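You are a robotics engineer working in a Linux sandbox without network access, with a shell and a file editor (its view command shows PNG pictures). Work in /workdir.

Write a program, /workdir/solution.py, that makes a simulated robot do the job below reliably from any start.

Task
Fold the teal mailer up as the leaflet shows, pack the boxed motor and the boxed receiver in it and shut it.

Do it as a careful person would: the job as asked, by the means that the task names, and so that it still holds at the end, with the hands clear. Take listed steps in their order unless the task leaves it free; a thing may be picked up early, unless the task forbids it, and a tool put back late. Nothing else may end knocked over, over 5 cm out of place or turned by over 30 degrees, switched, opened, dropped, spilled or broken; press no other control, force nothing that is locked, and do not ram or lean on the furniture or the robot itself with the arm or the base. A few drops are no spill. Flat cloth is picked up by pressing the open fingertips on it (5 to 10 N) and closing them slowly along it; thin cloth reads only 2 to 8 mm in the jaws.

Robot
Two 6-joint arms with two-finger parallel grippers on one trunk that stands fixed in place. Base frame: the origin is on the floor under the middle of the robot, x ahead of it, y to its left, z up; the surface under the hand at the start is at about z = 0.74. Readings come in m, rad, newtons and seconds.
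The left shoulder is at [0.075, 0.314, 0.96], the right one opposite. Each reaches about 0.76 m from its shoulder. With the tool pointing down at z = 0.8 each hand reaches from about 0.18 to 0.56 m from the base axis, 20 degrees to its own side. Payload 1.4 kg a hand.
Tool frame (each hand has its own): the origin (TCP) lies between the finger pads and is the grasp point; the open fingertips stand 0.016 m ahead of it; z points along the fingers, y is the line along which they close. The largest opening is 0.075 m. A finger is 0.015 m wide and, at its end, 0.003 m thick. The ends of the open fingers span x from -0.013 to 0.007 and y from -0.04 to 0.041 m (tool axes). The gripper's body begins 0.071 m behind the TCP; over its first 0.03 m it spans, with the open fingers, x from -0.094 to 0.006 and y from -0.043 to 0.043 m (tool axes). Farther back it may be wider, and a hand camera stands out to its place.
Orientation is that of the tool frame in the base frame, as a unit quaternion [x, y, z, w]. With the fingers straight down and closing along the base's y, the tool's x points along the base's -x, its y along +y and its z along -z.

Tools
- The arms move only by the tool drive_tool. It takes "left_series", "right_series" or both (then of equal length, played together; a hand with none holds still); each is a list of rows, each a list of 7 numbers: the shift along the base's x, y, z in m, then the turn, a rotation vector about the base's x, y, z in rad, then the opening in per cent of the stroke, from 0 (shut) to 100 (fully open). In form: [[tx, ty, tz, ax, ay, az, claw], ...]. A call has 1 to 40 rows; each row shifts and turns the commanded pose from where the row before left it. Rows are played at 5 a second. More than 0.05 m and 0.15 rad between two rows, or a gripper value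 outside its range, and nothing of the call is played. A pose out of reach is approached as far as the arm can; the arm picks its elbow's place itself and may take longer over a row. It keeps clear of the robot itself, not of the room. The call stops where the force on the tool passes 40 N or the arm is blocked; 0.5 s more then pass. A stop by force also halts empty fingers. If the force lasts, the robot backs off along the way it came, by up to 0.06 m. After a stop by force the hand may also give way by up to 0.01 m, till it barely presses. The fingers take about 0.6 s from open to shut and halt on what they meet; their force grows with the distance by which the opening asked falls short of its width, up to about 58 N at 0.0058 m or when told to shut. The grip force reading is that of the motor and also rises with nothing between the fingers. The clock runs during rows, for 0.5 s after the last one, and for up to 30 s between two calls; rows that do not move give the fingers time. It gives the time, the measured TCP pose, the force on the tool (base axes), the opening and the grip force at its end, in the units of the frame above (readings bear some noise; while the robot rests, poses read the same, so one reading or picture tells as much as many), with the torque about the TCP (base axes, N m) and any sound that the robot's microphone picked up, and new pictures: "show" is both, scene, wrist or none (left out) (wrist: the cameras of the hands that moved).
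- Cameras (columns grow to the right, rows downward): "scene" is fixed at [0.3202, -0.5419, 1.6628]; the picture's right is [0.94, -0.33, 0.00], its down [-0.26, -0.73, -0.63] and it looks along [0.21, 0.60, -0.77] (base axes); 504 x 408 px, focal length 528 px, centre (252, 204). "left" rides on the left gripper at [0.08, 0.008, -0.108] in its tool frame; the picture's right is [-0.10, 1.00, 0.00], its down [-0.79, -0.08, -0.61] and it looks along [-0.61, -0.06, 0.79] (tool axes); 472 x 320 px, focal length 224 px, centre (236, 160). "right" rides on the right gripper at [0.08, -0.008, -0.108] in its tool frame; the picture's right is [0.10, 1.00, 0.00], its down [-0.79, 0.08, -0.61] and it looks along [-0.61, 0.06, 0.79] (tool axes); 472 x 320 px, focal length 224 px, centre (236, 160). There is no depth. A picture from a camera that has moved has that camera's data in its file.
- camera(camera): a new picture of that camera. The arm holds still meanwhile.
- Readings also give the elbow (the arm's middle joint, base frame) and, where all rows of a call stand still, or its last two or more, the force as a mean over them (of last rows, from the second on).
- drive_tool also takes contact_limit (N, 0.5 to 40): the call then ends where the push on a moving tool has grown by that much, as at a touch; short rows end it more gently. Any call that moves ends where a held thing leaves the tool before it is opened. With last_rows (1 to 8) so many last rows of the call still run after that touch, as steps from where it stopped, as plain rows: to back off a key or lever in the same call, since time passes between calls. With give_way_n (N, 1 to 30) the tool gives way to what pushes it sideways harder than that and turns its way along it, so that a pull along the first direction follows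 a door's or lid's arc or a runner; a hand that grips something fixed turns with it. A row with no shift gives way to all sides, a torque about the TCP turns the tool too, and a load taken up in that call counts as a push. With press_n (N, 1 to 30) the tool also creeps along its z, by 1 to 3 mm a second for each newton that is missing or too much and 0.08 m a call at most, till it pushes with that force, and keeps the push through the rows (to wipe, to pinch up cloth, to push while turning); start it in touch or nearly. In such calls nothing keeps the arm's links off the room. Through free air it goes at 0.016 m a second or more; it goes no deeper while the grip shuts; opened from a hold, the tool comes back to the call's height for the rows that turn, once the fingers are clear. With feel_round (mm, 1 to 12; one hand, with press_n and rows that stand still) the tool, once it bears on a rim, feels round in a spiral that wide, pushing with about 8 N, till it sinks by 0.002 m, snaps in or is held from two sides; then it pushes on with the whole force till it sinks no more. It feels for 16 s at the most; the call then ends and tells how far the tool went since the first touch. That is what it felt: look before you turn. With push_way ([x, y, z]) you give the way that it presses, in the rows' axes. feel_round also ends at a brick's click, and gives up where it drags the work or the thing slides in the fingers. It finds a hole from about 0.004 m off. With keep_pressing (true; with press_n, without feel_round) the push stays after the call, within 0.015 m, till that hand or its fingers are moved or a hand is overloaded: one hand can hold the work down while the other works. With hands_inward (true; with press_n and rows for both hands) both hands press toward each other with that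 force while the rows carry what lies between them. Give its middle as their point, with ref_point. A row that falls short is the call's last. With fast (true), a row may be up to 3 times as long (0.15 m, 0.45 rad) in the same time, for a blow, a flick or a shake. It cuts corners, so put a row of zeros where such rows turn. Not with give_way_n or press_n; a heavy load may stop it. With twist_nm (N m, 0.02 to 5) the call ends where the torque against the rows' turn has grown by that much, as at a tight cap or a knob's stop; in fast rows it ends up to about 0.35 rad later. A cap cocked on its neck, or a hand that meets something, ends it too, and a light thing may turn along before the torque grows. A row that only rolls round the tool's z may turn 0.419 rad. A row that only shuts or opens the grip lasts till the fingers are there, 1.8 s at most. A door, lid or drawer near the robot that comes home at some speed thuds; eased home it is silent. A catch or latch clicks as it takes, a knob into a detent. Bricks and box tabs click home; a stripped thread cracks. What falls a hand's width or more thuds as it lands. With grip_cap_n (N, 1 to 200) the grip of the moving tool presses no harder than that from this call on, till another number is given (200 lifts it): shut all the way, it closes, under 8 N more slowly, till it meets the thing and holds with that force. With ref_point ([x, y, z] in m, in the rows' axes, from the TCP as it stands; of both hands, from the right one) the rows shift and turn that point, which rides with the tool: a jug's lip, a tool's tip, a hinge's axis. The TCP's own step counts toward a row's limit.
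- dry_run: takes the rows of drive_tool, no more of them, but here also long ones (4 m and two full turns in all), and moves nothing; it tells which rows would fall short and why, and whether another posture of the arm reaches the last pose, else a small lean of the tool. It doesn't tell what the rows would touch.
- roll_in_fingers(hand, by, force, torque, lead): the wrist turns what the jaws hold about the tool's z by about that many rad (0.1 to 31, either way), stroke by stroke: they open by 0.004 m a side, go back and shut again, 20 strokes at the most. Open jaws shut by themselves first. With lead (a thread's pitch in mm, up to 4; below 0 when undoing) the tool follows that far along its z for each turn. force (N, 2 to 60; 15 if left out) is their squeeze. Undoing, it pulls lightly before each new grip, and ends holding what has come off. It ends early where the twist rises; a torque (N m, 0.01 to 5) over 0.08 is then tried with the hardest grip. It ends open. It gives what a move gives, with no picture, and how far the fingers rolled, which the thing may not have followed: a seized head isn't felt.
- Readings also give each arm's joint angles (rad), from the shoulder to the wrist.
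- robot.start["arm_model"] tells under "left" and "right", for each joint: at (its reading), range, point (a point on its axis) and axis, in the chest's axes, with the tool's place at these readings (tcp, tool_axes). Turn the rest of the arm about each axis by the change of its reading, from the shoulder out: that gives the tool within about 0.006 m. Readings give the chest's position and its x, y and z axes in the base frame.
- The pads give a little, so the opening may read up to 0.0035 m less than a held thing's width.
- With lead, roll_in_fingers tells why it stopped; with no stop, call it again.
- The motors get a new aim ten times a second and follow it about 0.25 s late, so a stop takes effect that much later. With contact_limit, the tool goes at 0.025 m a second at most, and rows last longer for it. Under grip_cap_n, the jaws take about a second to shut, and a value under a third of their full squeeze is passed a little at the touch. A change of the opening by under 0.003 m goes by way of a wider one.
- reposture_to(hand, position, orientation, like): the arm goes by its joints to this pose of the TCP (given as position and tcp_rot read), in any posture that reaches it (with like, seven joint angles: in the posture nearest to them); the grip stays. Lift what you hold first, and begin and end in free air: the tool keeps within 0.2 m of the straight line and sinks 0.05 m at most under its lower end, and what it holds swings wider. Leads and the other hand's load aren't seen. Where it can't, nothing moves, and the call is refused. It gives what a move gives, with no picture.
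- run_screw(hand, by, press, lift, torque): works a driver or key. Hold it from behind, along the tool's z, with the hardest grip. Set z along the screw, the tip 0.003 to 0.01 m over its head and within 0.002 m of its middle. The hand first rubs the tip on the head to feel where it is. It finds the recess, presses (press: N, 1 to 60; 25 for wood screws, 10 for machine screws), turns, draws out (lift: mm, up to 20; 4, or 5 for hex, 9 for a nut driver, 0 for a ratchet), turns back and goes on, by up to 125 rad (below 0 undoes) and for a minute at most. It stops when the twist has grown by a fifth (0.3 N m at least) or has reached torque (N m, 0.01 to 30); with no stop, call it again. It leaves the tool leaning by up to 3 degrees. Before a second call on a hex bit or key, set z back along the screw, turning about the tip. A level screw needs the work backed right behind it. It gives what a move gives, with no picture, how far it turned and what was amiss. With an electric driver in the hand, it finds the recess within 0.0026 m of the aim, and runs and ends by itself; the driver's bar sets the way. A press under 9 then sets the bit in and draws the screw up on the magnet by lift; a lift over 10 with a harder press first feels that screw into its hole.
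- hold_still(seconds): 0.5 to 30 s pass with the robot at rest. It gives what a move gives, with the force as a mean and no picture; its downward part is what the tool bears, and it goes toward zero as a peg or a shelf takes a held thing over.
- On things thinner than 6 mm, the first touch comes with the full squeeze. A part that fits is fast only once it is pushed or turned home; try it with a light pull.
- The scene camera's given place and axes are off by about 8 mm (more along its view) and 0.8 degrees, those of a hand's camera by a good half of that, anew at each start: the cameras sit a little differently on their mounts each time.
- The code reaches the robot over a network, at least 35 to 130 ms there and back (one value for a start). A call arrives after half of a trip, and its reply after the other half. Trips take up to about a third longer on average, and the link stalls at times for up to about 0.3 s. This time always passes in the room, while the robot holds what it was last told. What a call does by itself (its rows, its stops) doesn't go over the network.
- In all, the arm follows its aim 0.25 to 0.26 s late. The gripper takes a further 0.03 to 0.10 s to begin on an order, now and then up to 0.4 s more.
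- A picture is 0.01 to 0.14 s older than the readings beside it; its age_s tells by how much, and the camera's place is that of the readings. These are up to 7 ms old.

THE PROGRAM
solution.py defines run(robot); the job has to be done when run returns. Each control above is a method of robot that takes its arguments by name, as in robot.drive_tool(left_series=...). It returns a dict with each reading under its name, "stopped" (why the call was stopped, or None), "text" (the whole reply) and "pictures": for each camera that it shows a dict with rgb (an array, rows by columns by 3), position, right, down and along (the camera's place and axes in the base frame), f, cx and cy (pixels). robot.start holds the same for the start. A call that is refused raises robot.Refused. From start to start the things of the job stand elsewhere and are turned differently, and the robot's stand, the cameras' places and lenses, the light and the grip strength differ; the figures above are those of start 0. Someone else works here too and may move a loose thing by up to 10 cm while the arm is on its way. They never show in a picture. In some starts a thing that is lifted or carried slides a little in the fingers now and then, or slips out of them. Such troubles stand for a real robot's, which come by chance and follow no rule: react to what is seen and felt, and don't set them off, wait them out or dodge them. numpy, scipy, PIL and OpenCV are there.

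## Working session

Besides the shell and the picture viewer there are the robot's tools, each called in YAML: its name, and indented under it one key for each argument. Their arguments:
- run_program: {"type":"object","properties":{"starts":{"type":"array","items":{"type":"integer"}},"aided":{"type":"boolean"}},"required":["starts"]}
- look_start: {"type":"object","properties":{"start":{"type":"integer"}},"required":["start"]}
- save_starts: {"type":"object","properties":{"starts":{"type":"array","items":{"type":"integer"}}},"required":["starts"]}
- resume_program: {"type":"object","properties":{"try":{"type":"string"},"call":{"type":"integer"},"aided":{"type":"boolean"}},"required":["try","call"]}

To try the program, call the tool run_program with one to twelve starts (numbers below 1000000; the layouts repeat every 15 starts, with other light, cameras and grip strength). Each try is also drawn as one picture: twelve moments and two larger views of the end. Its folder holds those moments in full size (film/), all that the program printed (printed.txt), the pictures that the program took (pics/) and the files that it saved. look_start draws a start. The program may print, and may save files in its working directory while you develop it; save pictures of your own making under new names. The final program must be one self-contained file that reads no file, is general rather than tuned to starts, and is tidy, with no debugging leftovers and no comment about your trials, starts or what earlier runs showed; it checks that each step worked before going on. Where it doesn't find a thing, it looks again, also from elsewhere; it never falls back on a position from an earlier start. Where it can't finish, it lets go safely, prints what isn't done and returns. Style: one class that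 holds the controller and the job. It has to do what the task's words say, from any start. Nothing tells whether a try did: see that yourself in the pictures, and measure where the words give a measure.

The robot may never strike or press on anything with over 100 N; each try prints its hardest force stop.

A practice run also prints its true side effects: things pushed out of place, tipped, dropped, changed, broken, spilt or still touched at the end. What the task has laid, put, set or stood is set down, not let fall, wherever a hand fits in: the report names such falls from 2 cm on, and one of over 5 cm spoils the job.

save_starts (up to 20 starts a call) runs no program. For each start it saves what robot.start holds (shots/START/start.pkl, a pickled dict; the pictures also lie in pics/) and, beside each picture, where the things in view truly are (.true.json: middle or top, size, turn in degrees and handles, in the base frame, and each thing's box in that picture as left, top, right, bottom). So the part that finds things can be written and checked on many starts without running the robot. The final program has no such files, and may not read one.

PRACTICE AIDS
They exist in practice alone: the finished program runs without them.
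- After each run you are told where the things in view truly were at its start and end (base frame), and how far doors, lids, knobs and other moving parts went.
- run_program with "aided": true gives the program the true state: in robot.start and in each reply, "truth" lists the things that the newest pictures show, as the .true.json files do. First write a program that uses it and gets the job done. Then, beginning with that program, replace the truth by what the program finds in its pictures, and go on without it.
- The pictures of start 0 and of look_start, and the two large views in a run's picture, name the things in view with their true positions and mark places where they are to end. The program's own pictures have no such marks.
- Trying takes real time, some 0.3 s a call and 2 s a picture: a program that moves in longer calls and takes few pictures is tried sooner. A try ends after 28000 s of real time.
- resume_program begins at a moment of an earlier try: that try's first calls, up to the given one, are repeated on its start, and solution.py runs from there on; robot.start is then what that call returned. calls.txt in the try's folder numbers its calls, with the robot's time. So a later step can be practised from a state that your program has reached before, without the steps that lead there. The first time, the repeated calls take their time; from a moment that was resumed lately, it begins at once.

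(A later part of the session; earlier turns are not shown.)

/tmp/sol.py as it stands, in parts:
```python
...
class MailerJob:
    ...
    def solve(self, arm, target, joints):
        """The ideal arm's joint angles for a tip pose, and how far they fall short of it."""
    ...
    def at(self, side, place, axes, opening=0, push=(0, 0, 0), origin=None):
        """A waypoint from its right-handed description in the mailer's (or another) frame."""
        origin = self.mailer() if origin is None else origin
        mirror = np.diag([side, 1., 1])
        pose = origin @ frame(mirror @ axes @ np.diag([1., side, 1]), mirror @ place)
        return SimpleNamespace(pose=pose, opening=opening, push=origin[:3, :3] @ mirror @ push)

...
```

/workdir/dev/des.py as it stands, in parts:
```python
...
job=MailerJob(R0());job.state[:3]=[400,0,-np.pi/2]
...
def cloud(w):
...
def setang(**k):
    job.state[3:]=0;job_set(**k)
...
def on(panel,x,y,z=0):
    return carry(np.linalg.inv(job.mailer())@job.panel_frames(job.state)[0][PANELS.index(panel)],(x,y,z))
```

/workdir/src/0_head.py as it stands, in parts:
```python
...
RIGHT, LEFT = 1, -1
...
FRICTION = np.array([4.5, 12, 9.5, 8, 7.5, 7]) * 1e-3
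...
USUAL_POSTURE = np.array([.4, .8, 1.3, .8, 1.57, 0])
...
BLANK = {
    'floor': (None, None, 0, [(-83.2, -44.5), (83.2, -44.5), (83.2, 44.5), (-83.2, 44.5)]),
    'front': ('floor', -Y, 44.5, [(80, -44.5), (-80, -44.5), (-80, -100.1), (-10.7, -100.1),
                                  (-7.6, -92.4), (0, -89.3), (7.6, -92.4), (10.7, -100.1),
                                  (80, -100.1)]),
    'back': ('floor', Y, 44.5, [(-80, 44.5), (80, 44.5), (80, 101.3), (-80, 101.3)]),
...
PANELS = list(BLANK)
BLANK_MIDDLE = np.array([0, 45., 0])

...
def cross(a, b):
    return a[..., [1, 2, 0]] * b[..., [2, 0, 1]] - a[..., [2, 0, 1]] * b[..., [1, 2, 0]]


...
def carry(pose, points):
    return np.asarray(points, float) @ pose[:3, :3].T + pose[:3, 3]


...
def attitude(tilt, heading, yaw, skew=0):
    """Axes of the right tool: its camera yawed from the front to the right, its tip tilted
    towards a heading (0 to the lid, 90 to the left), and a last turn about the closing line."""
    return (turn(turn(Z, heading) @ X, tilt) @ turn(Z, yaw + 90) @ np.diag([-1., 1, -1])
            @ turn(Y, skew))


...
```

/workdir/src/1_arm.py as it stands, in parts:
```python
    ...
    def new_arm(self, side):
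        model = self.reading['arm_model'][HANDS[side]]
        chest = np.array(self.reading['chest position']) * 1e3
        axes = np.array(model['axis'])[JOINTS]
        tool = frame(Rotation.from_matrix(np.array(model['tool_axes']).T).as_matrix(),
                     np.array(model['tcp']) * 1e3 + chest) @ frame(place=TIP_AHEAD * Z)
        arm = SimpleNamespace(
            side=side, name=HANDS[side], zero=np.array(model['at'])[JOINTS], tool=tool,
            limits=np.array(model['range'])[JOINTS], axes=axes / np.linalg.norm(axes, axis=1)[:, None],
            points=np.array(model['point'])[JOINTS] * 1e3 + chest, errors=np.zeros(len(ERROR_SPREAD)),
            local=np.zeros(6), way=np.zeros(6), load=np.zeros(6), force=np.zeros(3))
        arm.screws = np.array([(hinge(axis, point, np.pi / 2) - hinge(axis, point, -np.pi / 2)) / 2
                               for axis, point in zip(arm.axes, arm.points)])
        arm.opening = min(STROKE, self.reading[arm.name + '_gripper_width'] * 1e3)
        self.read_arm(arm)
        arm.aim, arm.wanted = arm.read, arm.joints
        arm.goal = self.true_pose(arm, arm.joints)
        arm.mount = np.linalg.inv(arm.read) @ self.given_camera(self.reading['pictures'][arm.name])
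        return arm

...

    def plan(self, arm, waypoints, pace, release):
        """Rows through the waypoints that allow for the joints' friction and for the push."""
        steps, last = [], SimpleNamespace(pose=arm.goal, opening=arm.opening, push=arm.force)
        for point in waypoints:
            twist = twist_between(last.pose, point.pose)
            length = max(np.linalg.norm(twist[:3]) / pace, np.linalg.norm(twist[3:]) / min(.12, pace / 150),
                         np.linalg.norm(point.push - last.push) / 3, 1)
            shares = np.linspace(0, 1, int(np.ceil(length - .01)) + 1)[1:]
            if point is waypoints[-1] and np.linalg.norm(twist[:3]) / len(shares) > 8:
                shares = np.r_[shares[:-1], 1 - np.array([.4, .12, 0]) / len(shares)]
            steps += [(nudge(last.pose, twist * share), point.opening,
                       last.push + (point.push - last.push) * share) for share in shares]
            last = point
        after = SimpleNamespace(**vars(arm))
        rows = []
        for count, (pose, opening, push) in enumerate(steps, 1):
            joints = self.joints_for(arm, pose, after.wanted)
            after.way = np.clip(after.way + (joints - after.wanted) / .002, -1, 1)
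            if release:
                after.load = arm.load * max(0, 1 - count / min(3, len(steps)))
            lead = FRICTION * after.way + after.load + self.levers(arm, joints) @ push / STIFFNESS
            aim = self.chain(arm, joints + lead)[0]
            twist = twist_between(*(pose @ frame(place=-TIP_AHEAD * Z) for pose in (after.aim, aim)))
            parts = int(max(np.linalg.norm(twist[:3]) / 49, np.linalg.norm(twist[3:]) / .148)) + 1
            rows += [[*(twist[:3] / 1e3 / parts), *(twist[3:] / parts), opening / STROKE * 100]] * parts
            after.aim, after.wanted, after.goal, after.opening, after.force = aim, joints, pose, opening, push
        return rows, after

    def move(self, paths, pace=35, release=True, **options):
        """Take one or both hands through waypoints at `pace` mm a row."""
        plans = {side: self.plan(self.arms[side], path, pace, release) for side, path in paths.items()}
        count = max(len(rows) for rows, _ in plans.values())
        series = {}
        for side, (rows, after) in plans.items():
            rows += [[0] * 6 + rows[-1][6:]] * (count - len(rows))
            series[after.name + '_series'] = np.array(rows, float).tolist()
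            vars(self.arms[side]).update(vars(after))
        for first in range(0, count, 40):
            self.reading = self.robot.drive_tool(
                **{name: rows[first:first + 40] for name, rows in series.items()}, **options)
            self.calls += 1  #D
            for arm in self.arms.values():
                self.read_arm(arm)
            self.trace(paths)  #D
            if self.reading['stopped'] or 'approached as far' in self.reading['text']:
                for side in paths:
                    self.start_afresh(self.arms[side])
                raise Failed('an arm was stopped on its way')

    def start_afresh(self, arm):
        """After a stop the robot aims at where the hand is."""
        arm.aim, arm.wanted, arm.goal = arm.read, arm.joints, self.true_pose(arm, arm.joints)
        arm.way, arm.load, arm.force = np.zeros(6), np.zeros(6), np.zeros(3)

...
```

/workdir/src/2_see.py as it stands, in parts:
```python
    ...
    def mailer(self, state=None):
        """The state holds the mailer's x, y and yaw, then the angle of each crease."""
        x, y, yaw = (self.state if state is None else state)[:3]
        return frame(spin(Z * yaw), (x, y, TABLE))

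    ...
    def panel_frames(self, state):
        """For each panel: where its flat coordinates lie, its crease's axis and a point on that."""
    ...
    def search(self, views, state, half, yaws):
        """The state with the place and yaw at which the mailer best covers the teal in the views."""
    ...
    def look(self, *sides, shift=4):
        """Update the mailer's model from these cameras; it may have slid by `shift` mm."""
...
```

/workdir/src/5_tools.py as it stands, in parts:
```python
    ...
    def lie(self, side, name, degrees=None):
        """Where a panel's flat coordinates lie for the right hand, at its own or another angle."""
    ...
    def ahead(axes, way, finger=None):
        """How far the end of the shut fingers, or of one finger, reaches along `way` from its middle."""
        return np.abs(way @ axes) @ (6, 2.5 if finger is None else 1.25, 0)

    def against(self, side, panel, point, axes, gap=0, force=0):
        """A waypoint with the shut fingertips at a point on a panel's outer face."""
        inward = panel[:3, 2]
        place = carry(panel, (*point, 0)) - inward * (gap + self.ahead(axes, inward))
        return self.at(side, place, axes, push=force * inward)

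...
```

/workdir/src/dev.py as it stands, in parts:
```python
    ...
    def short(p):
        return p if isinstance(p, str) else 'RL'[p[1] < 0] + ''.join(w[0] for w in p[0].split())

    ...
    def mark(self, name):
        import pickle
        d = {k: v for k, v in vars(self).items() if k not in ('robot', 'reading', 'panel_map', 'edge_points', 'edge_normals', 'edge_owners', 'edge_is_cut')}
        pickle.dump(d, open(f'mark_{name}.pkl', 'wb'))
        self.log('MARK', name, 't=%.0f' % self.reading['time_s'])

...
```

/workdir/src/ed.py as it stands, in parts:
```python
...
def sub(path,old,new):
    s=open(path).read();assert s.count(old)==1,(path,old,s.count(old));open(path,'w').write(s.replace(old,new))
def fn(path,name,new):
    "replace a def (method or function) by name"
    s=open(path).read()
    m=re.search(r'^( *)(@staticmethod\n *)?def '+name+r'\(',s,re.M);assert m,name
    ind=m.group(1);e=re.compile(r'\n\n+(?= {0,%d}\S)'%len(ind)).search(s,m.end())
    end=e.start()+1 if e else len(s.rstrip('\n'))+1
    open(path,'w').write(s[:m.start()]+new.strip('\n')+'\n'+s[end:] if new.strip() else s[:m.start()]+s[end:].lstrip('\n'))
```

```bash
cd /workdir/src; cat 4_lay.py 5_tools.py 9_tail.py dev.py ed.py mk.py x/a.py; cat ../dev/des.py ../dev/v.py ../dev/util.py
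```

```text
    # ---- Laying things out ----

    def find_blank(self):
        origin = self.square_frame((300, 0))
        self.move({side: [self.at(side, (200, 0, 200), attitude(10, 30, 30), STROKE, origin=origin)] for side in HANDS})
        views = [self.take(side) for side in (0, RIGHT, LEFT)]
        self.state[:3] = 450, 0, 0
        self.state = self.search(views, self.state, 280, range(0, 360, 6))
        self.log('found', self.state[:2], np.degrees(self.state[2]))  #D

    def drag_blank(self, target):
        """Slide the flat blank under both hands' fingertips until it lies square at the target."""
        final = carry(self.square_frame(target), BLANK_MIDDLE)
        for _ in range(9):
            middle = carry(self.mailer(), BLANK_MIDDLE)
            swing = wrap(-90 - np.degrees(self.state[2]))
            if abs(swing) < 3 and np.linalg.norm(final - middle) < 9:
                return
            swing = np.clip(swing, -60, 60)

            def stroke(side, share, height, push=(0, 0, 0)):
                place = turn(Z, side * swing * (share - .5)) @ (62, 0, height)
                return self.at(side, place, attitude(28, 65, 5), push=push,
                               origin=self.square_frame(middle + (final - middle) * share))

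            def pressed(side, share, drag):
                point = stroke(side, share, CARD, (0, 0, -4))
                way = stroke(side, share + .01, CARD).pose[:3, 3] - point.pose[:3, 3]
                point.push = point.push + drag * way / (np.linalg.norm(way) + .01)
                return point

            self.move({side: [stroke(side, 0, 45), stroke(side, 0, 12)] for side in HANDS})
            self.move({side: [stroke(side, 0, CARD), pressed(side, 0, 0)] for side in HANDS}, 4)
            self.move({side: [pressed(side, share, 2.5) for share in np.linspace(0, 1, 9)] for side in HANDS}, 8)
            self.move({side: [stroke(side, 1, CARD), stroke(side, 1, 15)] for side in HANDS}, 6)
            origin = self.square_frame(final)
            self.move({side: [self.at(side, (100, -70, 90), attitude(15, 40, 20), origin=origin)] for side in HANDS})
            self.state[2] += np.radians(swing)
            self.state[:2] += (final - carry(self.mailer(), BLANK_MIDDLE))[:2]
            self.look(RIGHT, LEFT, shift=15)
        raise Failed('the blank does not follow the fingertips')

    # ---- Handling card ----

    def lie(self, side, name, degrees=None):
        """Where a panel's flat coordinates lie for the right hand, at its own or another angle."""
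        panel = name if name in BLANK else (name, side)
        state = self.state.copy()
        if degrees is not None:
            state[2 + PANELS.index(panel)] = np.radians(degrees)
        mirror = np.diag([side, 1., 1, 1])
        return mirror @ np.linalg.inv(self.mailer()) @ self.panel_frames(state)[0][PANELS.index(panel)] @ mirror

    @staticmethod
    def ahead(axes, way, finger=None):
        """How far the end of the shut fingers, or of one finger, reaches along `way` from its middle."""
        return np.abs(way @ axes) @ (6, 2.5 if finger is None else 1.25, 0)

    def against(self, side, panel, point, axes, gap=0, force=0):
        """A waypoint with the shut fingertips at a point on a panel's outer face."""
        inward = panel[:3, 2]
        place = carry(panel, (*point, 0)) - inward * (gap + self.ahead(axes, inward))
        return self.at(side, place, axes, push=force * inward)

    def hold(self, side, place, axes, force=12):
        """Pin the card to the table with shut fingers."""
        x, y, z = place
        z += self.ahead(axes, Z)
        self.move({side: [self.at(side, (x, y, z + 8), axes)]})
        self.move({side: [self.at(side, (x, y, z), axes), self.at(side, (x, y, z), axes, push=-force * Z)]}, 4)

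    def let_go(self, side, rise=15):
        self.move({side: [self.here(side), self.here(side, rise * Z)]}, 8)

    def pry(self, side, name, edge, outward, heading, yaw, skew, degrees):
        """Lift a flat panel by its edge with one corner of a fingertip."""
        axes, opening = attitude(35, heading, yaw, skew), 30
        lower = axes[:, 1] * -np.sign(axes[2, 1]) * (opening / 2 + 1.25)
        offset = outward * self.ahead(axes, outward, 1) + Z * self.ahead(axes, Z, 1) - lower

        def point(angle, gap, rise, push):
            panel = self.lie(side, name, angle)
            return self.at(side, carry(panel, edge) + offset + gap * outward + rise * Z, axes, opening,
                           panel[:3, :3] @ push)

        self.move({side: [point(0, 8, 40, 0 * Z), point(0, 8, 8, 0 * Z)]})
        self.settle(side)
        self.look(side)
        self.move({side: [point(0, 6, 0, 0 * Z), point(0, 6, 0, -1.5 * Z)]}, 4)
        self.move({side: [point(0, 0, 0, -1.5 * Z - 1.5 * outward), point(0, 0, 0, -1 * Z - 5 * outward)]}, 3)
        self.move({side: [point(0, 0, 0, -4 * outward)]
                   + [point(angle, 0, 0, -3.5 * outward + Z) for angle in np.linspace(0, degrees, 5)[1:]]}, 3)
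        self.look(side)  #D
        self.move({side: [point(degrees, 0, 0, 0 * Z), point(degrees, 20, 0, 0 * Z)]}, 8)


def run(robot):
    MailerJob(robot).run()
    # ---- development ----
    calls = 0
    truth = {}
    out = None

    def log(self, *a):
        if MailerJob.out is None:
            MailerJob.out = open('log.txt', 'w')
        f = lambda v: np.array2string(v, precision=1, suppress_small=True, max_line_width=200) if isinstance(v, np.ndarray) else (f'{v:.2f}' if isinstance(v, float) else str(v))
        print(self.calls, *map(f, a), file=MailerJob.out, flush=True)

    def keep_truth(self, reply):
        for t in reply.get('truth') or []:
            self.truth[t['name']] = dict(t, call=self.calls)

    def true_angles(self, since):
        out = {}
        for p in PANELS[1:]:
            n = p if isinstance(p, str) else HANDS[p[1]] + ' ' + p[0]
            n = n.replace('wing', 'lid wing').replace('top', 'wall top').replace('outer', 'outer wall').replace('inner', 'inner wall')
            n = {'front': 'front wall', 'back': 'back wall', 'tuck': 'tuck flap'}.get(n, n)
            t = self.truth.get('teal mailer ' + n)
            if t and t['call'] > since:
                out[p] = t['now']
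        return out

    @staticmethod
    def short(p):
        return p if isinstance(p, str) else 'RL'[p[1] < 0] + ''.join(w[0] for w in p[0].split())

    def trace(self, paths):
        M = self.mailer()
        for side in paths:
            arm = self.arms[side]
            mirror = np.array([side, 1, 1])
            err = (self.true_pose(arm, arm.joints)[:3, 3] - arm.goal[:3, 3]) @ M[:3, :3] * mirror
            ex = [l[:90] for l in self.reading['text'].split('\n') if not l.startswith(('left_', 'right_', 'left joints', 'right joints', 'time_s', 'chest', 'stops so far'))]
            self.log(' ', arm.name[0], self.tip(side), 'e', err, 'F', self.felt(side) @ M[:3, :3] * mirror, 'w%.0f' % arm.width, *ex)

    def mark(self, name):
        import pickle
        d = {k: v for k, v in vars(self).items() if k not in ('robot', 'reading', 'panel_map', 'edge_points', 'edge_normals', 'edge_owners', 'edge_is_cut')}
        pickle.dump(d, open(f'mark_{name}.pkl', 'wb'))
        self.log('MARK', name, 't=%.0f' % self.reading['time_s'])

    def overlay(self, view, state, name):
        im = cv2.resize(np.uint8(255 * (view.rgb / 255) ** .8), None, fx=2, fy=2, interpolation=cv2.INTER_CUBIC)
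        if hasattr(view, 'hits') and len(view.hits) == len(view.edges.points):
            for p, h in zip(self.visible_edges(view, state).pixels if 0 else view.edges.pixels, view.hits):
                cv2.circle(im, tuple(np.int32((p * 2 + .5) * 8)), 8, (255, 255, 0) if h else (255, 0, 0), -1, shift=3)
        cv2.drawContours(im, cv2.findContours(cv2.resize(view.hidden, None, fx=2, fy=2), cv2.RETR_LIST, cv2.CHAIN_APPROX_SIMPLE)[0], -1, (120, 120, 255))
        cv2.imwrite(name, im[..., ::-1])

    def save_look(self, views, spread, true):
        import pickle
        vs = [dict(vars(v), rgb=np.uint8(v.rgb), teal=None, tint=None) for v in views]
        pickle.dump((vs, self.state.copy(), spread, true), open(f'look_{self.calls:03d}.pkl', 'wb'))

    def report(self, views, fit, true):
        d = (fit.state[:2] - self.state[:2])
        a = np.degrees(fit.state[3:]); sd = np.degrees(np.sqrt(np.diag(fit.spread)[3:]))
        txt = ' '.join(f"{self.short(p)}={v:.0f}" + (f"~{s:.0f}" if s > 2.5 else '') + (f"({true[p]:.0f})" if p in true else '') for p, v, s in zip(PANELS[1:], a, sd) if abs(v) > 2.5 or abs(true.get(p, 0)) > 1.5)
        self.log('LOOK', [v.side for v in views], '%.2f/%d' % (fit.share, fit.sought.sum()), fit.state[:2], '%.1f' % wrap(np.degrees(fit.state[2])), 'd', d, txt)
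        for v in views:
            self.overlay(v, fit.state, f'v{self.calls:03d}_{HANDS.get(v.side, "scene")[0]}.jpg')

import re
def sub(path,old,new):
    s=open(path).read();assert s.count(old)==1,(path,old,s.count(old));open(path,'w').write(s.replace(old,new))
def fn(path,name,new):
    "replace a def (method or function) by name"
    s=open(path).read()
    m=re.search(r'^( *)(@staticmethod\n *)?def '+name+r'\(',s,re.M);assert m,name
    ind=m.group(1);e=re.compile(r'\n\n+(?= {0,%d}\S)'%len(ind)).search(s,m.end())
    end=e.start()+1 if e else len(s.rstrip('\n'))+1
    open(path,'w').write(s[:m.start()]+new.strip('\n')+'\n'+s[end:] if new.strip() else s[:m.start()]+s[end:].lstrip('\n'))
#!/usr/bin/env python3
"""mk.py final | mk.py [exp.py] [RUN mark]"""
import sys,glob,base64,zlib,os,pickle
os.chdir('/workdir/src');a=sys.argv[1:]
parts=sorted(glob.glob('[0-8]*_*.py'));body=''.join(open(p).read() for p in parts)
if a==['final']:
    s=''.join(l for l in (body+open('9_tail.py').read()).splitlines(True) if not l.rstrip().endswith('#D'))
else:
    s=body+open('dev.py').read()
    if a and a[0].endswith('.py'): s+='\n'+open('x/'+a.pop(0)).read()
    else: s+='\ndef exp(job): job.run()\n'
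    if a:
        d=glob.glob(f'/workdir/runs/{a[0]}*')[0];raw=open(f'{d}/mark_{a[1]}.pkl','rb').read()
        s+=f'''
def run(robot):
    import pickle,zlib,base64
    job=MailerJob.__new__(MailerJob);vars(job).update(pickle.loads(zlib.decompress(base64.b64decode({base64.b64encode(zlib.compress(raw))!r}))))
    job.robot,job.reading=robot,robot.start;job.build_blank()
    for arm in job.arms.values(): job.read_arm(arm)
    exp(job)
'''
        print('resume',d[9:],pickle.loads(raw)['calls'])
    else: s+='\ndef run(robot):\n    exp(MailerJob(robot))\n'
open(os.environ.get('OUT','/workdir/solution.py'),'w').write(s)
def exp(j):
    R=RIGHT;arm=j.arms[R]
    j.move({R:[j.at(R,(120,60,70),attitude(35,90,0,15))]})
    q0=j.solve(arm,arm.aim,arm.joints)[0];j.log(q0*1000)
    def go(qs,tag):
        rows=[]
        for d in qs:
            aim=j.chain(arm,q0+d/1000)[0]
            t=twist_between(*(p@frame(place=-TIP_AHEAD*Z) for p in(arm.aim,aim)));arm.aim=aim
            rows.append([*map(float,t[:3]/1e3),*map(float,t[3:]),0])
        j.reading=j.robot.drive_tool(right_series=rows);j.read_arm(arm)
        j.log(tag,d[1:4],'q',((arm.joints-q0)*1000)[1:4],'F',np.array(j.reading['right_force']),j.reading['time_s'])
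    e=np.eye(6)
    for d in list(range(0,49,6))+list(range(42,-7,-6)): go([d*e[2]],'J3')
    go([0*e[2]],'');
    for d in list(range(0,49,6)): go([d*e[1]],'J2')
    for d in list(range(6,49,6)): go([48*e[1]+d*e[2]]*4,'J3 long')
import os,sys,pickle,time,numpy as np
os.system('OUT=/tmp/sol.py /workdir/src/mk.py');sys.path.insert(0,'/tmp');os.chdir('/tmp')
from sol import *
from scipy.spatial import cKDTree,ConvexHull
np.set_printoptions(precision=1,suppress=True,linewidth=170)
MailerJob.out=open('/dev/null','w')
class R0: start=pickle.load(open('/workdir/shots/0/start.pkl','rb'))
job=MailerJob(R0());job.state[:3]=[400,0,-np.pi/2]
_c={}
def cloud(w):
    if w not in _c:
        P=[]
        for piece in job.hand_shape(w):
            for t in piece[ConvexHull(piece).simplices].astype(float):
                n=int(max(np.linalg.norm(t[0]-t[1]),np.linalg.norm(t[0]-t[2]),np.linalg.norm(t[1]-t[2]))/5)+1
                P+=[t[0]+(t[1]-t[0])*i/n+(t[2]-t[0])*j/n for i in range(n+1) for j in range(n+1-i)]
        _c[w]=np.unique(np.round(np.array(P)/2.5),axis=0)*2.5
    return _c[w]
DT=[cv2.distanceTransform(np.uint8(job.panel_map!=i+1),cv2.DIST_L2,5)/2 for i in range(len(PANELS))]
def setang(**k):
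    job.state[3:]=0;job_set(**k)
def job_set(**k):
    for p in PANELS[1:]:
        n=job.short(p)
        for key in (n[1:] if not isinstance(p,str) else None,n):
            if key in k: job.state[2+PANELS.index(p)]=np.radians(k[key])
def clear(wp,skip=12):
    c=cloud(wp.opening);P=carry(wp.pose,c[c[:,2]<-skip]);out={'table':P[:,2].min()-TABLE}
    for i,f in enumerate(job.panel_frames(job.state)[0]):
        L=carry(np.linalg.inv(f),P);cell=np.clip((L[:,:2]+(210,110))*2,0,(839,719));ex=np.linalg.norm(cell/2-(210,110)-L[:,:2],axis=1);cell=cell.astype(int)
        out[job.short(PANELS[i])]=(np.hypot(DT[i][cell[:,1],cell[:,0]]+ex,L[:,2]-1.5)-1.5).min()
    return out
def reach(side,mk,xs=(330,410)):
    "least joint margin (rad) and its joint, per mailer x"
    res=[];x0=job.state[0]
    for x in xs:
        job.state[0]=x;arm=job.arms[side];q,m=job.solve(arm,mk().pose,USUAL_POSTURE)
        lim=arm.limits.copy();lim[2]=[.25,2.7];mg=np.minimum(q-lim[:,0],lim[:,1]-q);res.append((mg.min() if m<1 else -m/100,int(mg.argmin())+1 if m<1 else 0))
    job.state[0]=x0;return res
def check(tag,side,place,axes,opening=0,skip=12,show=8,xs=(330,410)):
    mk=lambda:job.at(side,place,axes,opening);c=clear(mk(),skip)
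    print(tag,np.array(place,float),' '.join(f'{m:+.2f}(J{j})' for m,j in reach(side,mk,xs)),{k:round(v) for k,v in c.items() if v<show})
def on(panel,x,y,z=0):
    return carry(np.linalg.inv(job.mailer())@job.panel_frames(job.state)[0][PANELS.index(panel)],(x,y,z))
#!/usr/bin/env python3
# v.py RUN scale cols glob[:crop]...  (looks in the run folder and its pics)
import sys,glob
from PIL import Image,ImageDraw
d=sorted(glob.glob('/workdir/runs/'+sys.argv[1]+'*'))[0];sc=float(sys.argv[2]);c=int(sys.argv[3]);ims=[]
for n in sys.argv[4:]:
    n,*crop=n.split(':')
    for f in sorted(glob.glob(f'{d}/{n}*.jpg')) or sorted(glob.glob(f'{d}/pics/{n}*.png')) or sorted(glob.glob(f'{d}/{n}*.png')):
        im=Image.open(f).convert('RGB');k=2 if f.endswith('jpg') else 1
        if crop: im=im.crop([int(v)*k for v in crop[0].split(',')])
        s=sc*472/im.width;im=im.resize((int(im.width*s),int(im.height*s)),Image.LANCZOS)
        ImageDraw.Draw(im).text((3,3),f.split('/')[-1][:-4],fill=(255,0,255));ims.append(im)
W=max(i.width for i in ims);rows=[ims[i:i+c] for i in range(0,len(ims),c)]
M=Image.new('RGB',(W*c,sum(max(i.height for i in r) for r in rows)));y=0
for r in rows:
    for k,i in enumerate(r): M.paste(i,(k*W,y))
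    y+=max(i.height for i in r)
M.save('/workdir/pics/a.png')
import json,pickle,numpy as np,cv2
def load(i):
    d=pickle.load(open(f'/workdir/shots/{i}/start.pkl','rb'))
    T={}
    for c in ['scene','left','right']:
        for t in json.load(open(f'/workdir/shots/{i}/pics/000_{c}.true.json'))['things']:
            T[t['name']]=t
    return d,T
def proj(p,P):
    P=np.asarray(P,float)-np.asarray(p['position'])
    z=P@np.asarray(p['along'])
    return np.stack([p['cx']+p['f']*(P@np.asarray(p['right']))/z,p['cy']+p['f']*(P@np.asarray(p['down']))/z],-1)
def rect(p,o,ex,ey,x0,x1,y0,y1,res):
    xs=np.arange(x0,x1,res);ys=np.arange(y1,y0,-res)
    X,Y=np.meshgrid(xs,ys)
    P=np.asarray(o)+X[...,None]*ex+Y[...,None]*ey
    uv=proj(p,P).astype(np.float32)
    return cv2.remap(p['rgb'],uv[...,0]-0.5,uv[...,1]-0.5,cv2.INTER_CUBIC)
def loadpic(path):
    p=json.load(open(path.replace('.png','.json')))
    p={k:(np.array(v) if isinstance(v,list) else v) for k,v in p.items()}
    p['rgb']=cv2.imread(path)[...,::-1].copy()
    return p
def save(path,im): cv2.imwrite(path,np.ascontiguousarray(im[...,::-1]))
```

View /workdir/start0/pics/000_scene.png

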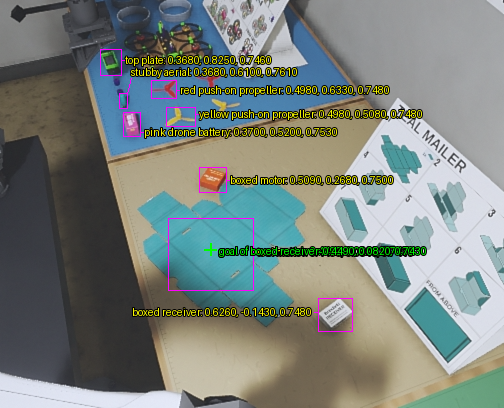

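```bash
cd /workdir/dev; cat > opt.py <<'EOF'
"""offline attitude search. key=(angles dict, place, opening, ignore list, other hand wp-args or None)"""
from des import *
from scipy.ndimage import distance_transform_edt
LO=np.array([-330,-330,-3.]);CELL=3.;SH=(221,201,122)
FL={}
for i,p in enumerate(PANELS):
    r,c=np.nonzero(job.panel_map[::3,::3]==i+1);FL[p]=np.c_[c*1.5-210,r*1.5-110,np.full(len(r),1.5)]
def wp_local(side,place,axes,opening=0):
    return np.linalg.inv(job.mailer())@job.at(side,place,axes,opening).pose
def field(ang,ignore=(),other=None):
    setang(**ang);occ=np.zeros(SH,bool);Mi=np.linalg.inv(job.mailer())
    P=[carry(Mi@f,FL[p]) for p,f in zip(PANELS,job.panel_frames(job.state)[0]) if job.short(p) not in ignore]
    if other: P.append(carry(wp_local(*other),fullcloud(other[3] if len(other)>3 else 0)))
    I=np.round((np.vstack(P)-LO)/CELL).astype(int);I=I[((I>=0)&(I<SH)).all(1)];occ[tuple(I.T)]=True
    D=distance_transform_edt(~occ)*CELL-1.5
    return np.minimum(D,(np.arange(SH[2])*CELL+LO[2])[None,None]).astype(np.float32)
def fullcloud(w):
    a=np.linspace(0,2*np.pi,24);cyl=np.array([(-44+34*np.cos(t),34*np.sin(t),-s) for t in a for s in range(215,290,8)])
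    return np.vstack([cloud(w),cyl])
def grid(tilts=range(0,76,5),heads=range(-30,131,10),yaws=range(-90,181,15)):
    return [(t,h,y) for t in tilts for h in (heads if t else [0]) for y in yaws]
def score(D,place,G,opening=0,skip=14,fn=None):
    c=fullcloud(opening);c=c[c[:,2]<-skip];c=c[np.unique(np.round(c/5),axis=0,return_index=True)[1]];need=(2-c[:,2]*.12).astype(np.float32)
    out=np.empty(len(G))
    for k,g in enumerate(G):
        A=attitude(*g);P=c@A.T+(place(A) if callable(place) else place)
        I=np.clip(np.round((P-LO)/CELL).astype(int),0,np.array(SH)-1)
        out[k]=(D[I[:,0],I[:,1],I[:,2]]/need).min()
    return out
def ikm(place,g,xs=(330,410)):
    A=attitude(*g);p=place(A) if callable(place) else place
    r=[];arm=job.arms[1];x0=job.state[0]
    for x in xs:
        job.state[0]=x;q,m=job.solve(arm,job.at(1,p,A).pose,USUAL_POSTURE)
        lim=arm.limits.copy();lim[2]=[.55,2.6];mg=np.minimum(q-lim[:,0],lim[:,1]-q);r.append((mg.min() if m<1 else -1,int(mg.argmin())+1))
    job.state[0]=x0;return min(r)
def best(tag,keys,G=None,n=6,skip=14,margin=.12,cap=1.6):
    "keys: dicts with ang, place, [opening, ignore, other]; all for the right hand"
    G=G or grid();S=np.array([score(field(k['ang'],k.get('ignore',()),k.get('other')),k['place'],G,k.get('opening',0),skip) for k in keys]).min(0)
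    res=[];tried=0
    for i in np.argsort(-S)[:500]:
        if S[i]<0.05 or (len(res)>=n*4 and S[i]<cap): break
        m=min(ikm(k['place'],G[i]) for k in (keys[0],keys[-1]))
        if m[0]>margin: res.append((min(S[i],cap)+min(m[0],.4),G[i],S[i],m))
    print(tag,' | '.join(f'{g} c{s:.1f} m{m[0]:.2f}J{m[1]}' for _,g,s,m in sorted(res,reverse=True)[:n]),flush=True)
def onp(ang,panel,x,y,z=-4):
    setang(**ang);return on(panel,x,y,z)
EOF
cat > o1.py <<'EOF'
from opt import *
print(job.arms[1].limits.T.round(2).tolist())
t=time.time()
for th in (30,60,90,120,150,170):
    a=dict(back=th);best(f'back {th}',[dict(ang=a,place=onp(a,'back',66,88),ignore=['Rbe']+(['back'] if th<90 else []))],n=4)
print(time.time()-t)
best('holder back',[dict(ang=dict(back=th),place=np.array([30,-5,5])) for th in (0,90,115)])
best('holder back2',[dict(ang=dict(back=th),place=np.array([130,0,5])) for th in (90,130,150,175)])
EOF
python3 o1.py
```

```text
[[-2.58, -1.54, 0.03, -1.54, 0.03, -2.06], [3.02, 2.06, 3.05, 1.54, 3.11, 2.06]]
back 30 (50, 0, 90) c2.3 m0.41J3 | (50, 0, 75) c2.3 m0.42J3 | (50, 0, 60) c2.5 m0.41J3 | (50, -10, 75) c2.3 m0.57J3
back 60 (50, 0, 90) c2.0 m0.37J3 | (55, 0, 90) c2.0 m0.33J3 | (60, 0, 75) c2.0 m0.29J3 | (60, 0, 90) c2.0 m0.29J3
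back 90 (75, 0, 90) c1.2 m0.21J3 | (65, 0, 90) c1.2 m0.22J3 | (70, 0, 90) c1.2 m0.21J3 | (70, 0, 75) c1.2 m0.20J3
back 120 (55, 110, 30) c1.8 m0.46J4 | (55, 110, 15) c1.8 m0.44J4 | (55, 110, 0) c1.8 m0.45J4 | (55, 100, 15) c1.7 m0.58J5
back 150 (45, 120, 90) c2.5 m0.47J4 | (45, 120, 75) c2.9 m0.44J4 | (45, 120, 60) c3.0 m0.40J4 | (45, 110, 75) c2.7 m0.69J3
back 170 (30, 130, 105) c3.9 m0.52J4 | (30, 130, 90) c3.8 m0.48J4 | (30, 130, 75) c3.6 m0.45J4 | (30, 130, 60) c3.6 m0.42J4
39.35826396942139
holder back (40, 0, 90) c1.3 m0.47J3 | (50, 0, 90) c1.2 m0.41J3 | (45, 0, 90) c1.2 m0.44J3 | (40, 0, 105) c1.2 m0.45J3 | (40, 10, 105) c1.2 m0.32J3 | (40, -10, 90) c1.1 m0.61J3
holder back2 (40, 90, 0) c1.8 m0.40J3 | (20, 110, -75) c1.6 m0.43J3 | (20, 100, -75) c1.6 m0.36J3 | (20, 90, -75) c1.7 m0.29J3 | (30, 80, -30) c2.0 m0.29J3 | (25, 80, -45) c1.7 m0.28J3
```

```bash
cd /workdir/src; python3 - <<'EOF'
from ed import *
for n in ('make_up','lag','settle','follow'): fn('1_arm.py',n,'')
sub('1_arm.py',"def plan(self, arm, waypoints, pace, release):","def plan(self, arm, waypoints, pace):")
sub('1_arm.py',"""            if release:
                after.load = arm.load * max(0, 1 - count / min(3, len(steps)))
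            lead = FRICTION * after.way + after.load + self""","            lead = FRICTION * after.way + self")
sub('1_arm.py',"for count, (pose, opening, push) in enumerate(steps, 1):","for pose, opening, push in steps:")
sub('1_arm.py',"pace=35, release=True, **options","pace=35, **options")
sub('1_arm.py',"path, pace, release)","path, pace)")
sub('1_arm.py',"arm.way, arm.load, arm.force = np.zeros(6), np.zeros(6), np.zeros(3)","arm.way, arm.force = np.zeros(6), np.zeros(3)")
sub('1_arm.py'," load=np.zeros(6),","")
sub('0_head.py',"BLANK_MIDDLE =","CREASE_STIFFNESS = 1.1  # N mm for each radian and mm of a crease\nBLANK_MIDDLE =")
fn('5_tools.py','hold','''
    def hold(self, side, place, axes, force=15):
        """Pin the card to the table with shut fingers."""
        x, y, z = place
        z += self.ahead(axes, Z)
        self.move({side: [self.at(side, (x, y, z) - axes[:, 2] * 45, axes), self.at(side, (x, y, z + 6), axes)]})
        self.move({side: [self.at(side, (x, y, z), axes), self.at(side, (x, y, z), axes, push=-force * Z)]}, 4)
''')
fn('5_tools.py','pry','''
    def pry(self, side, name, edge, outward, heading, yaw, skew, degrees):
        """Lift a flat panel by its edge with one corner of a fingertip."""
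        axes, opening = attitude(35, heading, yaw, skew), 30
        lower = axes[:, 1] * -np.sign(axes[2, 1]) * (opening / 2 + 1.25)
        offset = outward * self.ahead(axes, outward, 1) + Z * self.ahead(axes, Z, 1) - lower

        def point(angle, gap, rise, push):
            panel = self.lie(side, name, angle)
            return self.at(side, carry(panel, edge) + offset + gap * outward + rise * Z, axes, opening,
                           panel[:3, :3] @ push)

        self.move({side: [point(0, 12, 40, 0 * Z), point(0, 12, 6, 0 * Z)]})
        self.move({side: [point(0, 12, 0, 0 * Z), point(0, 12, 0, -3 * Z)]}, 4)
        self.move({side: [point(0, 0, 0, -2.5 * Z - 2 * outward), point(0, 0, 0, -1.5 * Z - 6 * outward)]}, 3)
        self.look(side)  #D
        self.move({side: [point(0, 0, 0, -5 * outward)]
                   + [point(angle, 0, 0, -4.5 * outward + Z) for angle in np.linspace(0, degrees, 5)[1:]]}, 3)
        self.look(side)  #D
        self.move({side: [point(degrees, 0, 0, 0 * Z), point(degrees, 25, 0, 0 * Z)]}, 8)

    def sweep(self, side, name, point, stages, rest=0):
        """Waypoints that push a panel round its crease; a stage is an angle and the tool's attitude."""
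        _, away, crease, outline = BLANK[name if name in BLANK else (name, RIGHT)]
        lever, length = away[:2] @ point - crease, np.ptp(np.array(outline) @ cross(away, Z)[:2])
        angles, attitudes = np.array([stage[0] for stage in stages]), np.array([stage[1] for stage in stages])
        path = []
        for angle in np.linspace(angles[0], angles[-1], int(np.ptp(angles) / 10) + 2):
            axes = attitude(*(np.interp(angle, angles, column) for column in attitudes.T))
            force = CREASE_STIFFNESS * length * np.radians(max(0, angle - max(rest, angle / 2))) / lever
            path.append(self.against(side, self.lie(side, name, angle), point, axes, force=force))
        return path
''')
EOF
cat > x/a.py <<'EOF'
def exp(j):
    R,L=RIGHT,LEFT
    j.hold(L,(30,-5,3),attitude(42,0,90))
    j.mark('held')
    j.pry(R,'back ear',(119,68,0),X,90,0,15,45)
    j.look(R,0)
    j.mark('pried')
EOF
./mk.py a.py 016 cal2
```

```text
resume runs/016_start3 56
```

resume_program:
  try: "runs/016_start3"
  call: 56
  aided: true

```text
start 3: the program crashed; ended at 82 s after 8 calls; force stops 0; side effects: mb box is still touched; picture: runs/020_start3/film.png
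truly, at the start (base frame, m): teal mailer middle [0.452, -0.034, 0.741], turned -96.0 degrees; boxed motor middle [0.39, 0.242, 0.75], turned 45.0 degrees; teal mailer inside top [0.456, -0.034, 0.743], turned -96.0 degrees; boxed receiver middle [0.404, -0.3, 0.748], turned 23.0 degrees; teal mailer right front ear middle [0.371, -0.125, 0.741], turned to -0.0 degrees (shut 90.0, open 0.0); teal mailer right inner wall middle [0.434, -0.208, 0.741], turned to -0.0 degrees (shut 90.0, open 0.0); teal mailer right wall top middle [0.437, -0.177, 0.741], turned to -0.0 degrees (shut 90.0, open 0.0); teal mailer right outer wall middle [0.441, -0.145, 0.741], turned to -0.0 degrees (shut 90.0, open 0.0); teal mailer left front ear middle [0.39, 0.072, 0.741], turned to -0.0 degrees (shut 90.0, open 0.0); teal mailer front wall middle [0.379, -0.026, 0.741], turned to 0.0 degrees (shut 90.0, open 0.0); teal mailer right back ear middle [0.513, -0.139, 0.741], turned to 0.0 degrees (shut 90.0, open 0.0); teal mailer left outer wall middle [0.462, 0.078, 0.741], turned to -0.0 degrees (shut 90.0, open 0.0); teal mailer left wall top middle [0.466, 0.11, 0.741], turned to -0.0 degrees (shut 90.0, open 0.0); teal mailer left inner wall middle [0.469, 0.14, 0.741], turned to -0.0 degrees (shut 90.0, open 0.0); teal mailer back wall middle [0.524, -0.041, 0.741], turned to -0.0 degrees (shut 90.0, open 0.0); teal mailer right lid wing middle [0.586, -0.14, 0.741], turned to 0.0 degrees (shut 90.0, open 0.0)
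truly, at the end (base frame, m): teal mailer middle [0.41, 0.003, 0.741], turned -88.0 degrees; boxed motor middle [0.39, 0.242, 0.75], turned 45.0 degrees; teal mailer inside top [0.414, 0.003, 0.743], turned -88.0 degrees; boxed receiver middle [0.404, -0.3, 0.748], turned 23.0 degrees; teal mailer right back ear middle [0.485, -0.094, 0.742], turned to 0.7 degrees (shut 90.0, open 0.0); teal mailer front wall middle [0.338, 0.001, 0.742], turned to 0.2 degrees (shut 90.0, open 0.0); teal mailer left outer wall middle [0.407, 0.115, 0.742], turned to 0.3 degrees (shut 90.0, open 0.0); teal mailer right lid wing middle [0.557, -0.085, 0.742], turned to 0.1 degrees (shut 90.0, open 0.0); teal mailer left front ear middle [0.336, 0.1, 0.742], turned to 0.0 degrees (shut 90.0, open 0.0); teal mailer back wall middle [0.483, 0.005, 0.742], turned to 0.1 degrees (shut 90.0, open 0.0); teal mailer right outer wall middle [0.414, -0.109, 0.742], turned to 0.1 degrees (shut 90.0, open 0.0); teal mailer right wall top middle [0.415, -0.141, 0.742], turned to -0.0 degrees (shut 90.0, open 0.0); teal mailer left back ear middle [0.478, 0.104, 0.742], turned to 0.1 degrees (shut 90.0, open 0.0); teal mailer left wall top middle [0.406, 0.147, 0.742], turned to -0.0 degrees (shut 90.0, open 0.0); teal mailer right inner wall middle [0.416, -0.172, 0.742], turned to -0.0 degrees (shut 90.0, open 0.0); teal mailer lid middle [0.555, 0.008, 0.742], turned to -0.0 degrees (shut 90.0, open 0.0)
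truly, parts that move: teal mailer right front ear turns from 90 (shut) to 0 (open) degrees: -0 at the start, -0 to -0 on the way, 0 at the end; teal mailer right inner wall turns from 90 (shut) to 0 (open) degrees: -0 at the start, -0 to -0 on the way, -0 at the end; teal mailer right wall top turns from 90 (shut) to 0 (open) degrees: -0 at the start, -0 to -0 on the way, -0 at the end; teal mailer right outer wall turns from 90 (shut) to 0 (open) degrees: -0 at the start, -0 to 0.1 on the way, 0.1 at the end; teal mailer left front ear turns from 90 (shut) to 0 (open) degrees: -0 at the start, -0 to -0 on the way, 0 at the end; teal mailer front wall turns from 90 (shut) to 0 (open) degrees: 0 at the start, 0 to 0.2 on the way, 0.2 at the end; teal mailer right back ear turns from 90 (shut) to 0 (open) degrees: 0 at the start, 0 to 0.7 on the way, 0.7 at the end; teal mailer left outer wall turns from 90 (shut) to 0 (open) degrees: -0 at the start, -0 to 0.3 on the way, 0.3 at the end
Traceback (most recent call last):
  File "solution.py", line 910, in run
    exp(job)
    ~~~^^^^^
  File "solution.py", line 901, in exp
    j.pry(R,'back ear',(119,68,0),X,90,0,15,45)
    ~~~~~^^^^^^^^^^^^^^^^^^^^^^^^^^^^^^^^^^^^^^
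  File "solution.py", line 816, in pry
    self.move({side: [point(degrees, 0, 0, 0 * Z), point(degrees, 25, 0, 0 * Z)]}, 8)
    ~~~~~~~~~^^^^^^^^^^^^^^^^^^^^^^^^^^^^^^^^^^^^^^^^^^^^^^^^^^^^^^^^^^^^^^^^^^^^^^^^
  File "solution.py", line 276, in move
    plans = {side: self.plan(self.arms[side], path, pace) for side, path in paths.items()}
                   ~~~~~~~~~^^^^^^^^^^^^^^^^^^^^^^^^^^^^^
  File "solution.py", line 264, in plan
    joints = self.joints_for(arm, pose, after.wanted)
  File "solution.py", line 230, in joints_for
    raise Failed(f'the {arm.name} hand cannot reach its place')
<run_path>.Failed: the right hand cannot reach its place
```

```bash
cd /workdir; cat runs/020*/log.txt; dev/v.py 020 1.3 2 v
```

```text
57   l [30.1 -6.1 12. ] e [ 0.1 -1.1  1.4] F [-0.2  0.9 -0.4] w0
58   l [28.7 -9.2  0.2] e [-1.3 -4.2 -4.4] F [  0.4   0.3 -13.8] w0
58 MARK held t=73
59   r [120.9  63.2  15.5] e [ 1.3 -4.8 -1.9] F [ 0.4 -0.1  0.7] w30
60   r [121.   63.4  10.5] e [ 1.4 -4.6 -0.9] F [ 0.2  0.  -2.3] w31
61   r [97.5 68.  12. ] e [-10.1  -0.    0.6] F [-3.5  0.1 -0.6] w30
62 LOOK [1] 0.95/136 [399.    5.9] -88.1 d [-1.8  5.9] 
63   r [80.7 74.8 44.2] e [-16.6   6.8   4.9] F [ 0.2 -1.1 -1. ] w30
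64 LOOK [1] 0.99/129 [404.6   6.5] -88.1 d [5.6 0.6] 
64 UNREACH right [97.2 67.9 39.4] [0.2 1.5 0.3 1.5 0.9 0. ] 1.73
```

View /workdir/pics/a.png

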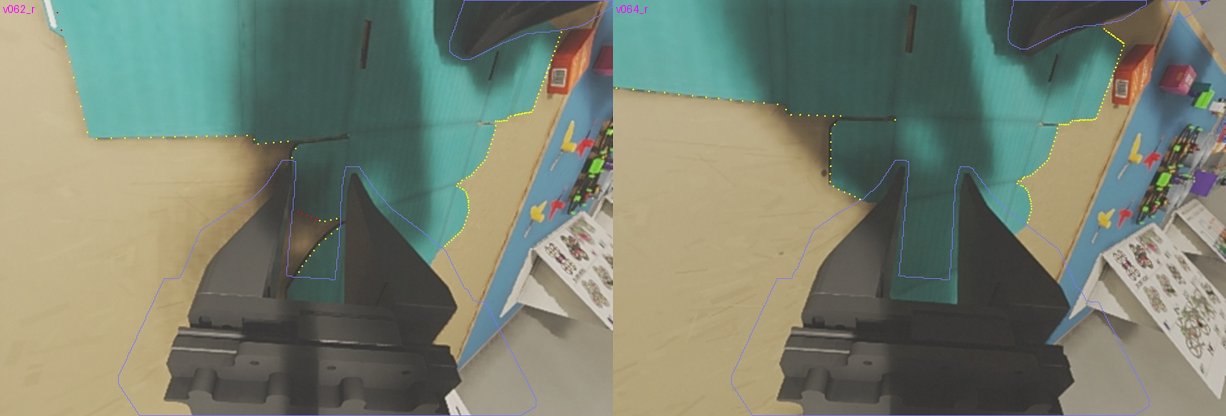

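```bash
cd /workdir/src; grep -a "LOOK\|solved" ../runs/016*/log.txt | tail -3; python3 - <<'EOF'
from ed import *
fn('5_tools.py','pry','''
    def pry(self, sides, name, edge, outward, heading, degrees, squeeze):
        """Lift flat panels by their edges, each with one corner of a fingertip."""
        axes, opening = attitude(30, heading, heading - 90 if heading > 45 else heading + 90, -18), 30
        lower = axes[:, 1] * -np.sign(axes[2, 1]) * (opening / 2 + 1.25)
        offset = outward * self.ahead(axes, outward, 1) + Z * self.ahead(axes, Z, 1) - lower

        def go(pace, *steps):
            self.move({side: [self.at(side, carry(self.lie(side, name, angle), edge) + offset + gap * outward
                                      + rise * Z, axes, opening, -inward * outward - down * Z)
                              for angle, gap, rise, inward, down in steps] for side in sides}, pace)

        go(35, (0, 9, 40, 0, 0), (0, 9, 6, 0, 0))
        go(4, (0, 9, 0, 0, 0), (0, 9, 0, 0, 4))
        go(3, (0, 0, 0, 3, 4), (0, 0, 0, squeeze + 3, 4))
        self.look(*sides)  #D
        go(3, (0, 0, 0, squeeze, 0), (degrees / 4, 0, 0, squeeze * .8, 0), (degrees / 2, 0, 0, squeeze / 2, 0),
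           (degrees, 0, 0, 1.5, 0))
        self.look(*sides)  #D
        go(8, (degrees, 0, 0, 0, 0), (degrees, 25, 0, 0, 0))
''')
EOF
cat > x/a.py <<'EOF'
def exp(j):
    R,L=RIGHT,LEFT
    j.pry((R,L),'back ear',(119,66,0),X,90,45,6)
    j.look(R,L,0)
    j.mark('pried')
EOF
./mk.py a.py 016 cal2
```

```text
37 solved [1.  1.7 1.9] 0.52 [402.4  -1.9] 268.59
40 solved [1.  1.7 2. ] 0.53 [402.5  -1.3] 268.65
55 solved [1.2 2.  2.2] 0.57 [400.8   0. ] 268.86
resume runs/016_start3 56
```

resume_program:
  try: "runs/016_start3"
  call: 56
  aided: true

```text
start 3: the program ran to its end; ended at 78 s after 12 calls; force stops 0; side effects: none; picture: runs/021_start3/film.png
truly, at the start (base frame, m): teal mailer middle [0.452, -0.034, 0.741], turned -96.0 degrees; boxed motor middle [0.39, 0.242, 0.75], turned 45.0 degrees; teal mailer inside top [0.456, -0.034, 0.743], turned -96.0 degrees; boxed receiver middle [0.404, -0.3, 0.748], turned 23.0 degrees; teal mailer right front ear middle [0.371, -0.125, 0.741], turned to -0.0 degrees (shut 90.0, open 0.0); teal mailer right inner wall middle [0.434, -0.208, 0.741], turned to -0.0 degrees (shut 90.0, open 0.0); teal mailer right wall top middle [0.437, -0.177, 0.741], turned to -0.0 degrees (shut 90.0, open 0.0); teal mailer right outer wall middle [0.441, -0.145, 0.741], turned to -0.0 degrees (shut 90.0, open 0.0); teal mailer left front ear middle [0.39, 0.072, 0.741], turned to -0.0 degrees (shut 90.0, open 0.0); teal mailer front wall middle [0.379, -0.026, 0.741], turned to 0.0 degrees (shut 90.0, open 0.0); teal mailer right back ear middle [0.513, -0.139, 0.741], turned to 0.0 degrees (shut 90.0, open 0.0); teal mailer left outer wall middle [0.462, 0.078, 0.741], turned to -0.0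 degrees (shut 90.0, open 0.0); teal mailer left wall top middle [0.466, 0.11, 0.741], turned to -0.0 degrees (shut 90.0, open 0.0); teal mailer left inner wall middle [0.469, 0.14, 0.741], turned to -0.0 degrees (shut 90.0, open 0.0); teal mailer back wall middle [0.524, -0.041, 0.741], turned to -0.0 degrees (shut 90.0, open 0.0); teal mailer right lid wing middle [0.586, -0.14, 0.741], turned to 0.0 degrees (shut 90.0, open 0.0)
truly, at the end (base frame, m): teal mailer middle [0.405, -0.004, 0.742], turned -88.0 degrees; boxed motor middle [0.39, 0.242, 0.75], turned 45.0 degrees; teal mailer inside top [0.409, -0.004, 0.743], turned -88.0 degrees; boxed receiver middle [0.404, -0.3, 0.748], turned 23.0 degrees; teal mailer right back ear middle [0.48, -0.1, 0.742], turned to 0.3 degrees (shut 90.0, open 0.0); teal mailer left back ear middle [0.472, 0.098, 0.742], turned to 0.6 degrees (shut 90.0, open 0.0); teal mailer right wall top middle [0.411, -0.148, 0.742], turned to 0.0 degrees (shut 90.0, open 0.0); teal mailer right outer wall middle [0.409, -0.116, 0.742], turned to 0.0 degrees (shut 90.0, open 0.0); teal mailer left wall top middle [0.398, 0.139, 0.742], turned to -0.0 degrees (shut 90.0, open 0.0); teal mailer left outer wall middle [0.4, 0.108, 0.742], turned to 0.1 degrees (shut 90.0, open 0.0); teal mailer right inner wall middle [0.412, -0.179, 0.742], turned to 0.0 degrees (shut 90.0, open 0.0); teal mailer left inner wall middle [0.397, 0.17, 0.742], turned to -0.0 degrees (shut 90.0, open 0.0); teal mailer right lid wing middle [0.552, -0.09, 0.742], turned to 0.1 degrees (shut 90.0, open 0.0); teal mailer left lid wing middle [0.544, 0.094, 0.742], turned to 0.2 degrees (shut 90.0, open 0.0); teal mailer back wall middle [0.478, -0.001, 0.742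], turned to 0.0 degrees (shut 90.0, open 0.0); teal mailer left front ear middle [0.329, 0.091, 0.742], turned to 0.0 degrees (shut 90.0, open 0.0)
truly, parts that move: teal mailer right front ear turns from 90 (shut) to 0 (open) degrees: -0 at the start, -0 to -0 on the way, -0 at the end; teal mailer right inner wall turns from 90 (shut) to 0 (open) degrees: -0 at the start, -0 to -0 on the way, 0 at the end; teal mailer right wall top turns from 90 (shut) to 0 (open) degrees: -0 at the start, -0 to -0 on the way, 0 at the end; teal mailer right outer wall turns from 90 (shut) to 0 (open) degrees: -0 at the start, -0 to -0 on the way, 0 at the end; teal mailer left front ear turns from 90 (shut) to 0 (open) degrees: -0 at the start, -0 to -0 on the way, 0 at the end; teal mailer front wall turns from 90 (shut) to 0 (open) degrees: 0 at the start, 0 to 0 on the way, 0 at the end; teal mailer right back ear turns from 90 (shut) to 0 (open) degrees: 0 at the start, 0 to 0.3 on the way, 0.3 at the end; teal mailer left outer wall turns from 90 (shut) to 0 (open) degrees: -0 at the start, -0 to 0.1 on the way, 0.1 at the end
```

```bash
cd /workdir; cat runs/021*/log.txt; dev/v.py 021 1 2 v*_[lr]
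```

```text
57   r [114.6  64.7  18.2] e [-1.4 -1.3  1.8] F [0.3 0.1 0.1] w31
57   l [115.4  63.4  15.7] e [-0.5 -2.6 -0.7] F [ 0.7 -0.5  1. ] w30
58   r [115.4  63.5   9.7] e [-0.5 -2.5 -0.7] F [ 0.6 -0.2 -3. ] w30
58   l [116.   61.9   9.4] e [ 0.1 -4.1 -1. ] F [ 0.6 -0.4 -2.8] w30
59   r [103.1  60.5  10.7] e [-3.9 -5.5  0.3] F [-7.8  0.4 -2.1] w30
59   l [100.   61.4  11.2] e [-7.  -4.6  0.8] F [-6.7 -0.4 -1.1] w30
61 LOOK [1, -1] 0.86/270 [394.   -0.8] -89.7 d [-6.8 -0.9] 
62   r [88.  64.7 40.6] e [-8.6 -1.3  2.3] F [0.4 0.2 0.5] w30
62   l [89.  64.5 40.3] e [-7.6 -1.5  1.9] F [ 0.4 -0.1  0.7] w30
64 LOOK [1, -1] 0.98/300 [391.6  -5. ] -87.5 d [-2.4 -4.2] 
65   r [121.8  62.1  36.4] e [ 0.2 -3.9 -2. ] F [0.2 0.  0.5] w30
65   l [121.4  62.3  36.7] e [-0.2 -3.7 -1.7] F [ 0.6 -0.2  1.1] w30
68 LOOK [1, -1, 0] 0.95/547 [392.9  -5. ] -87.6 d [1.2 0. ] 
68 MARK pried t=78
```

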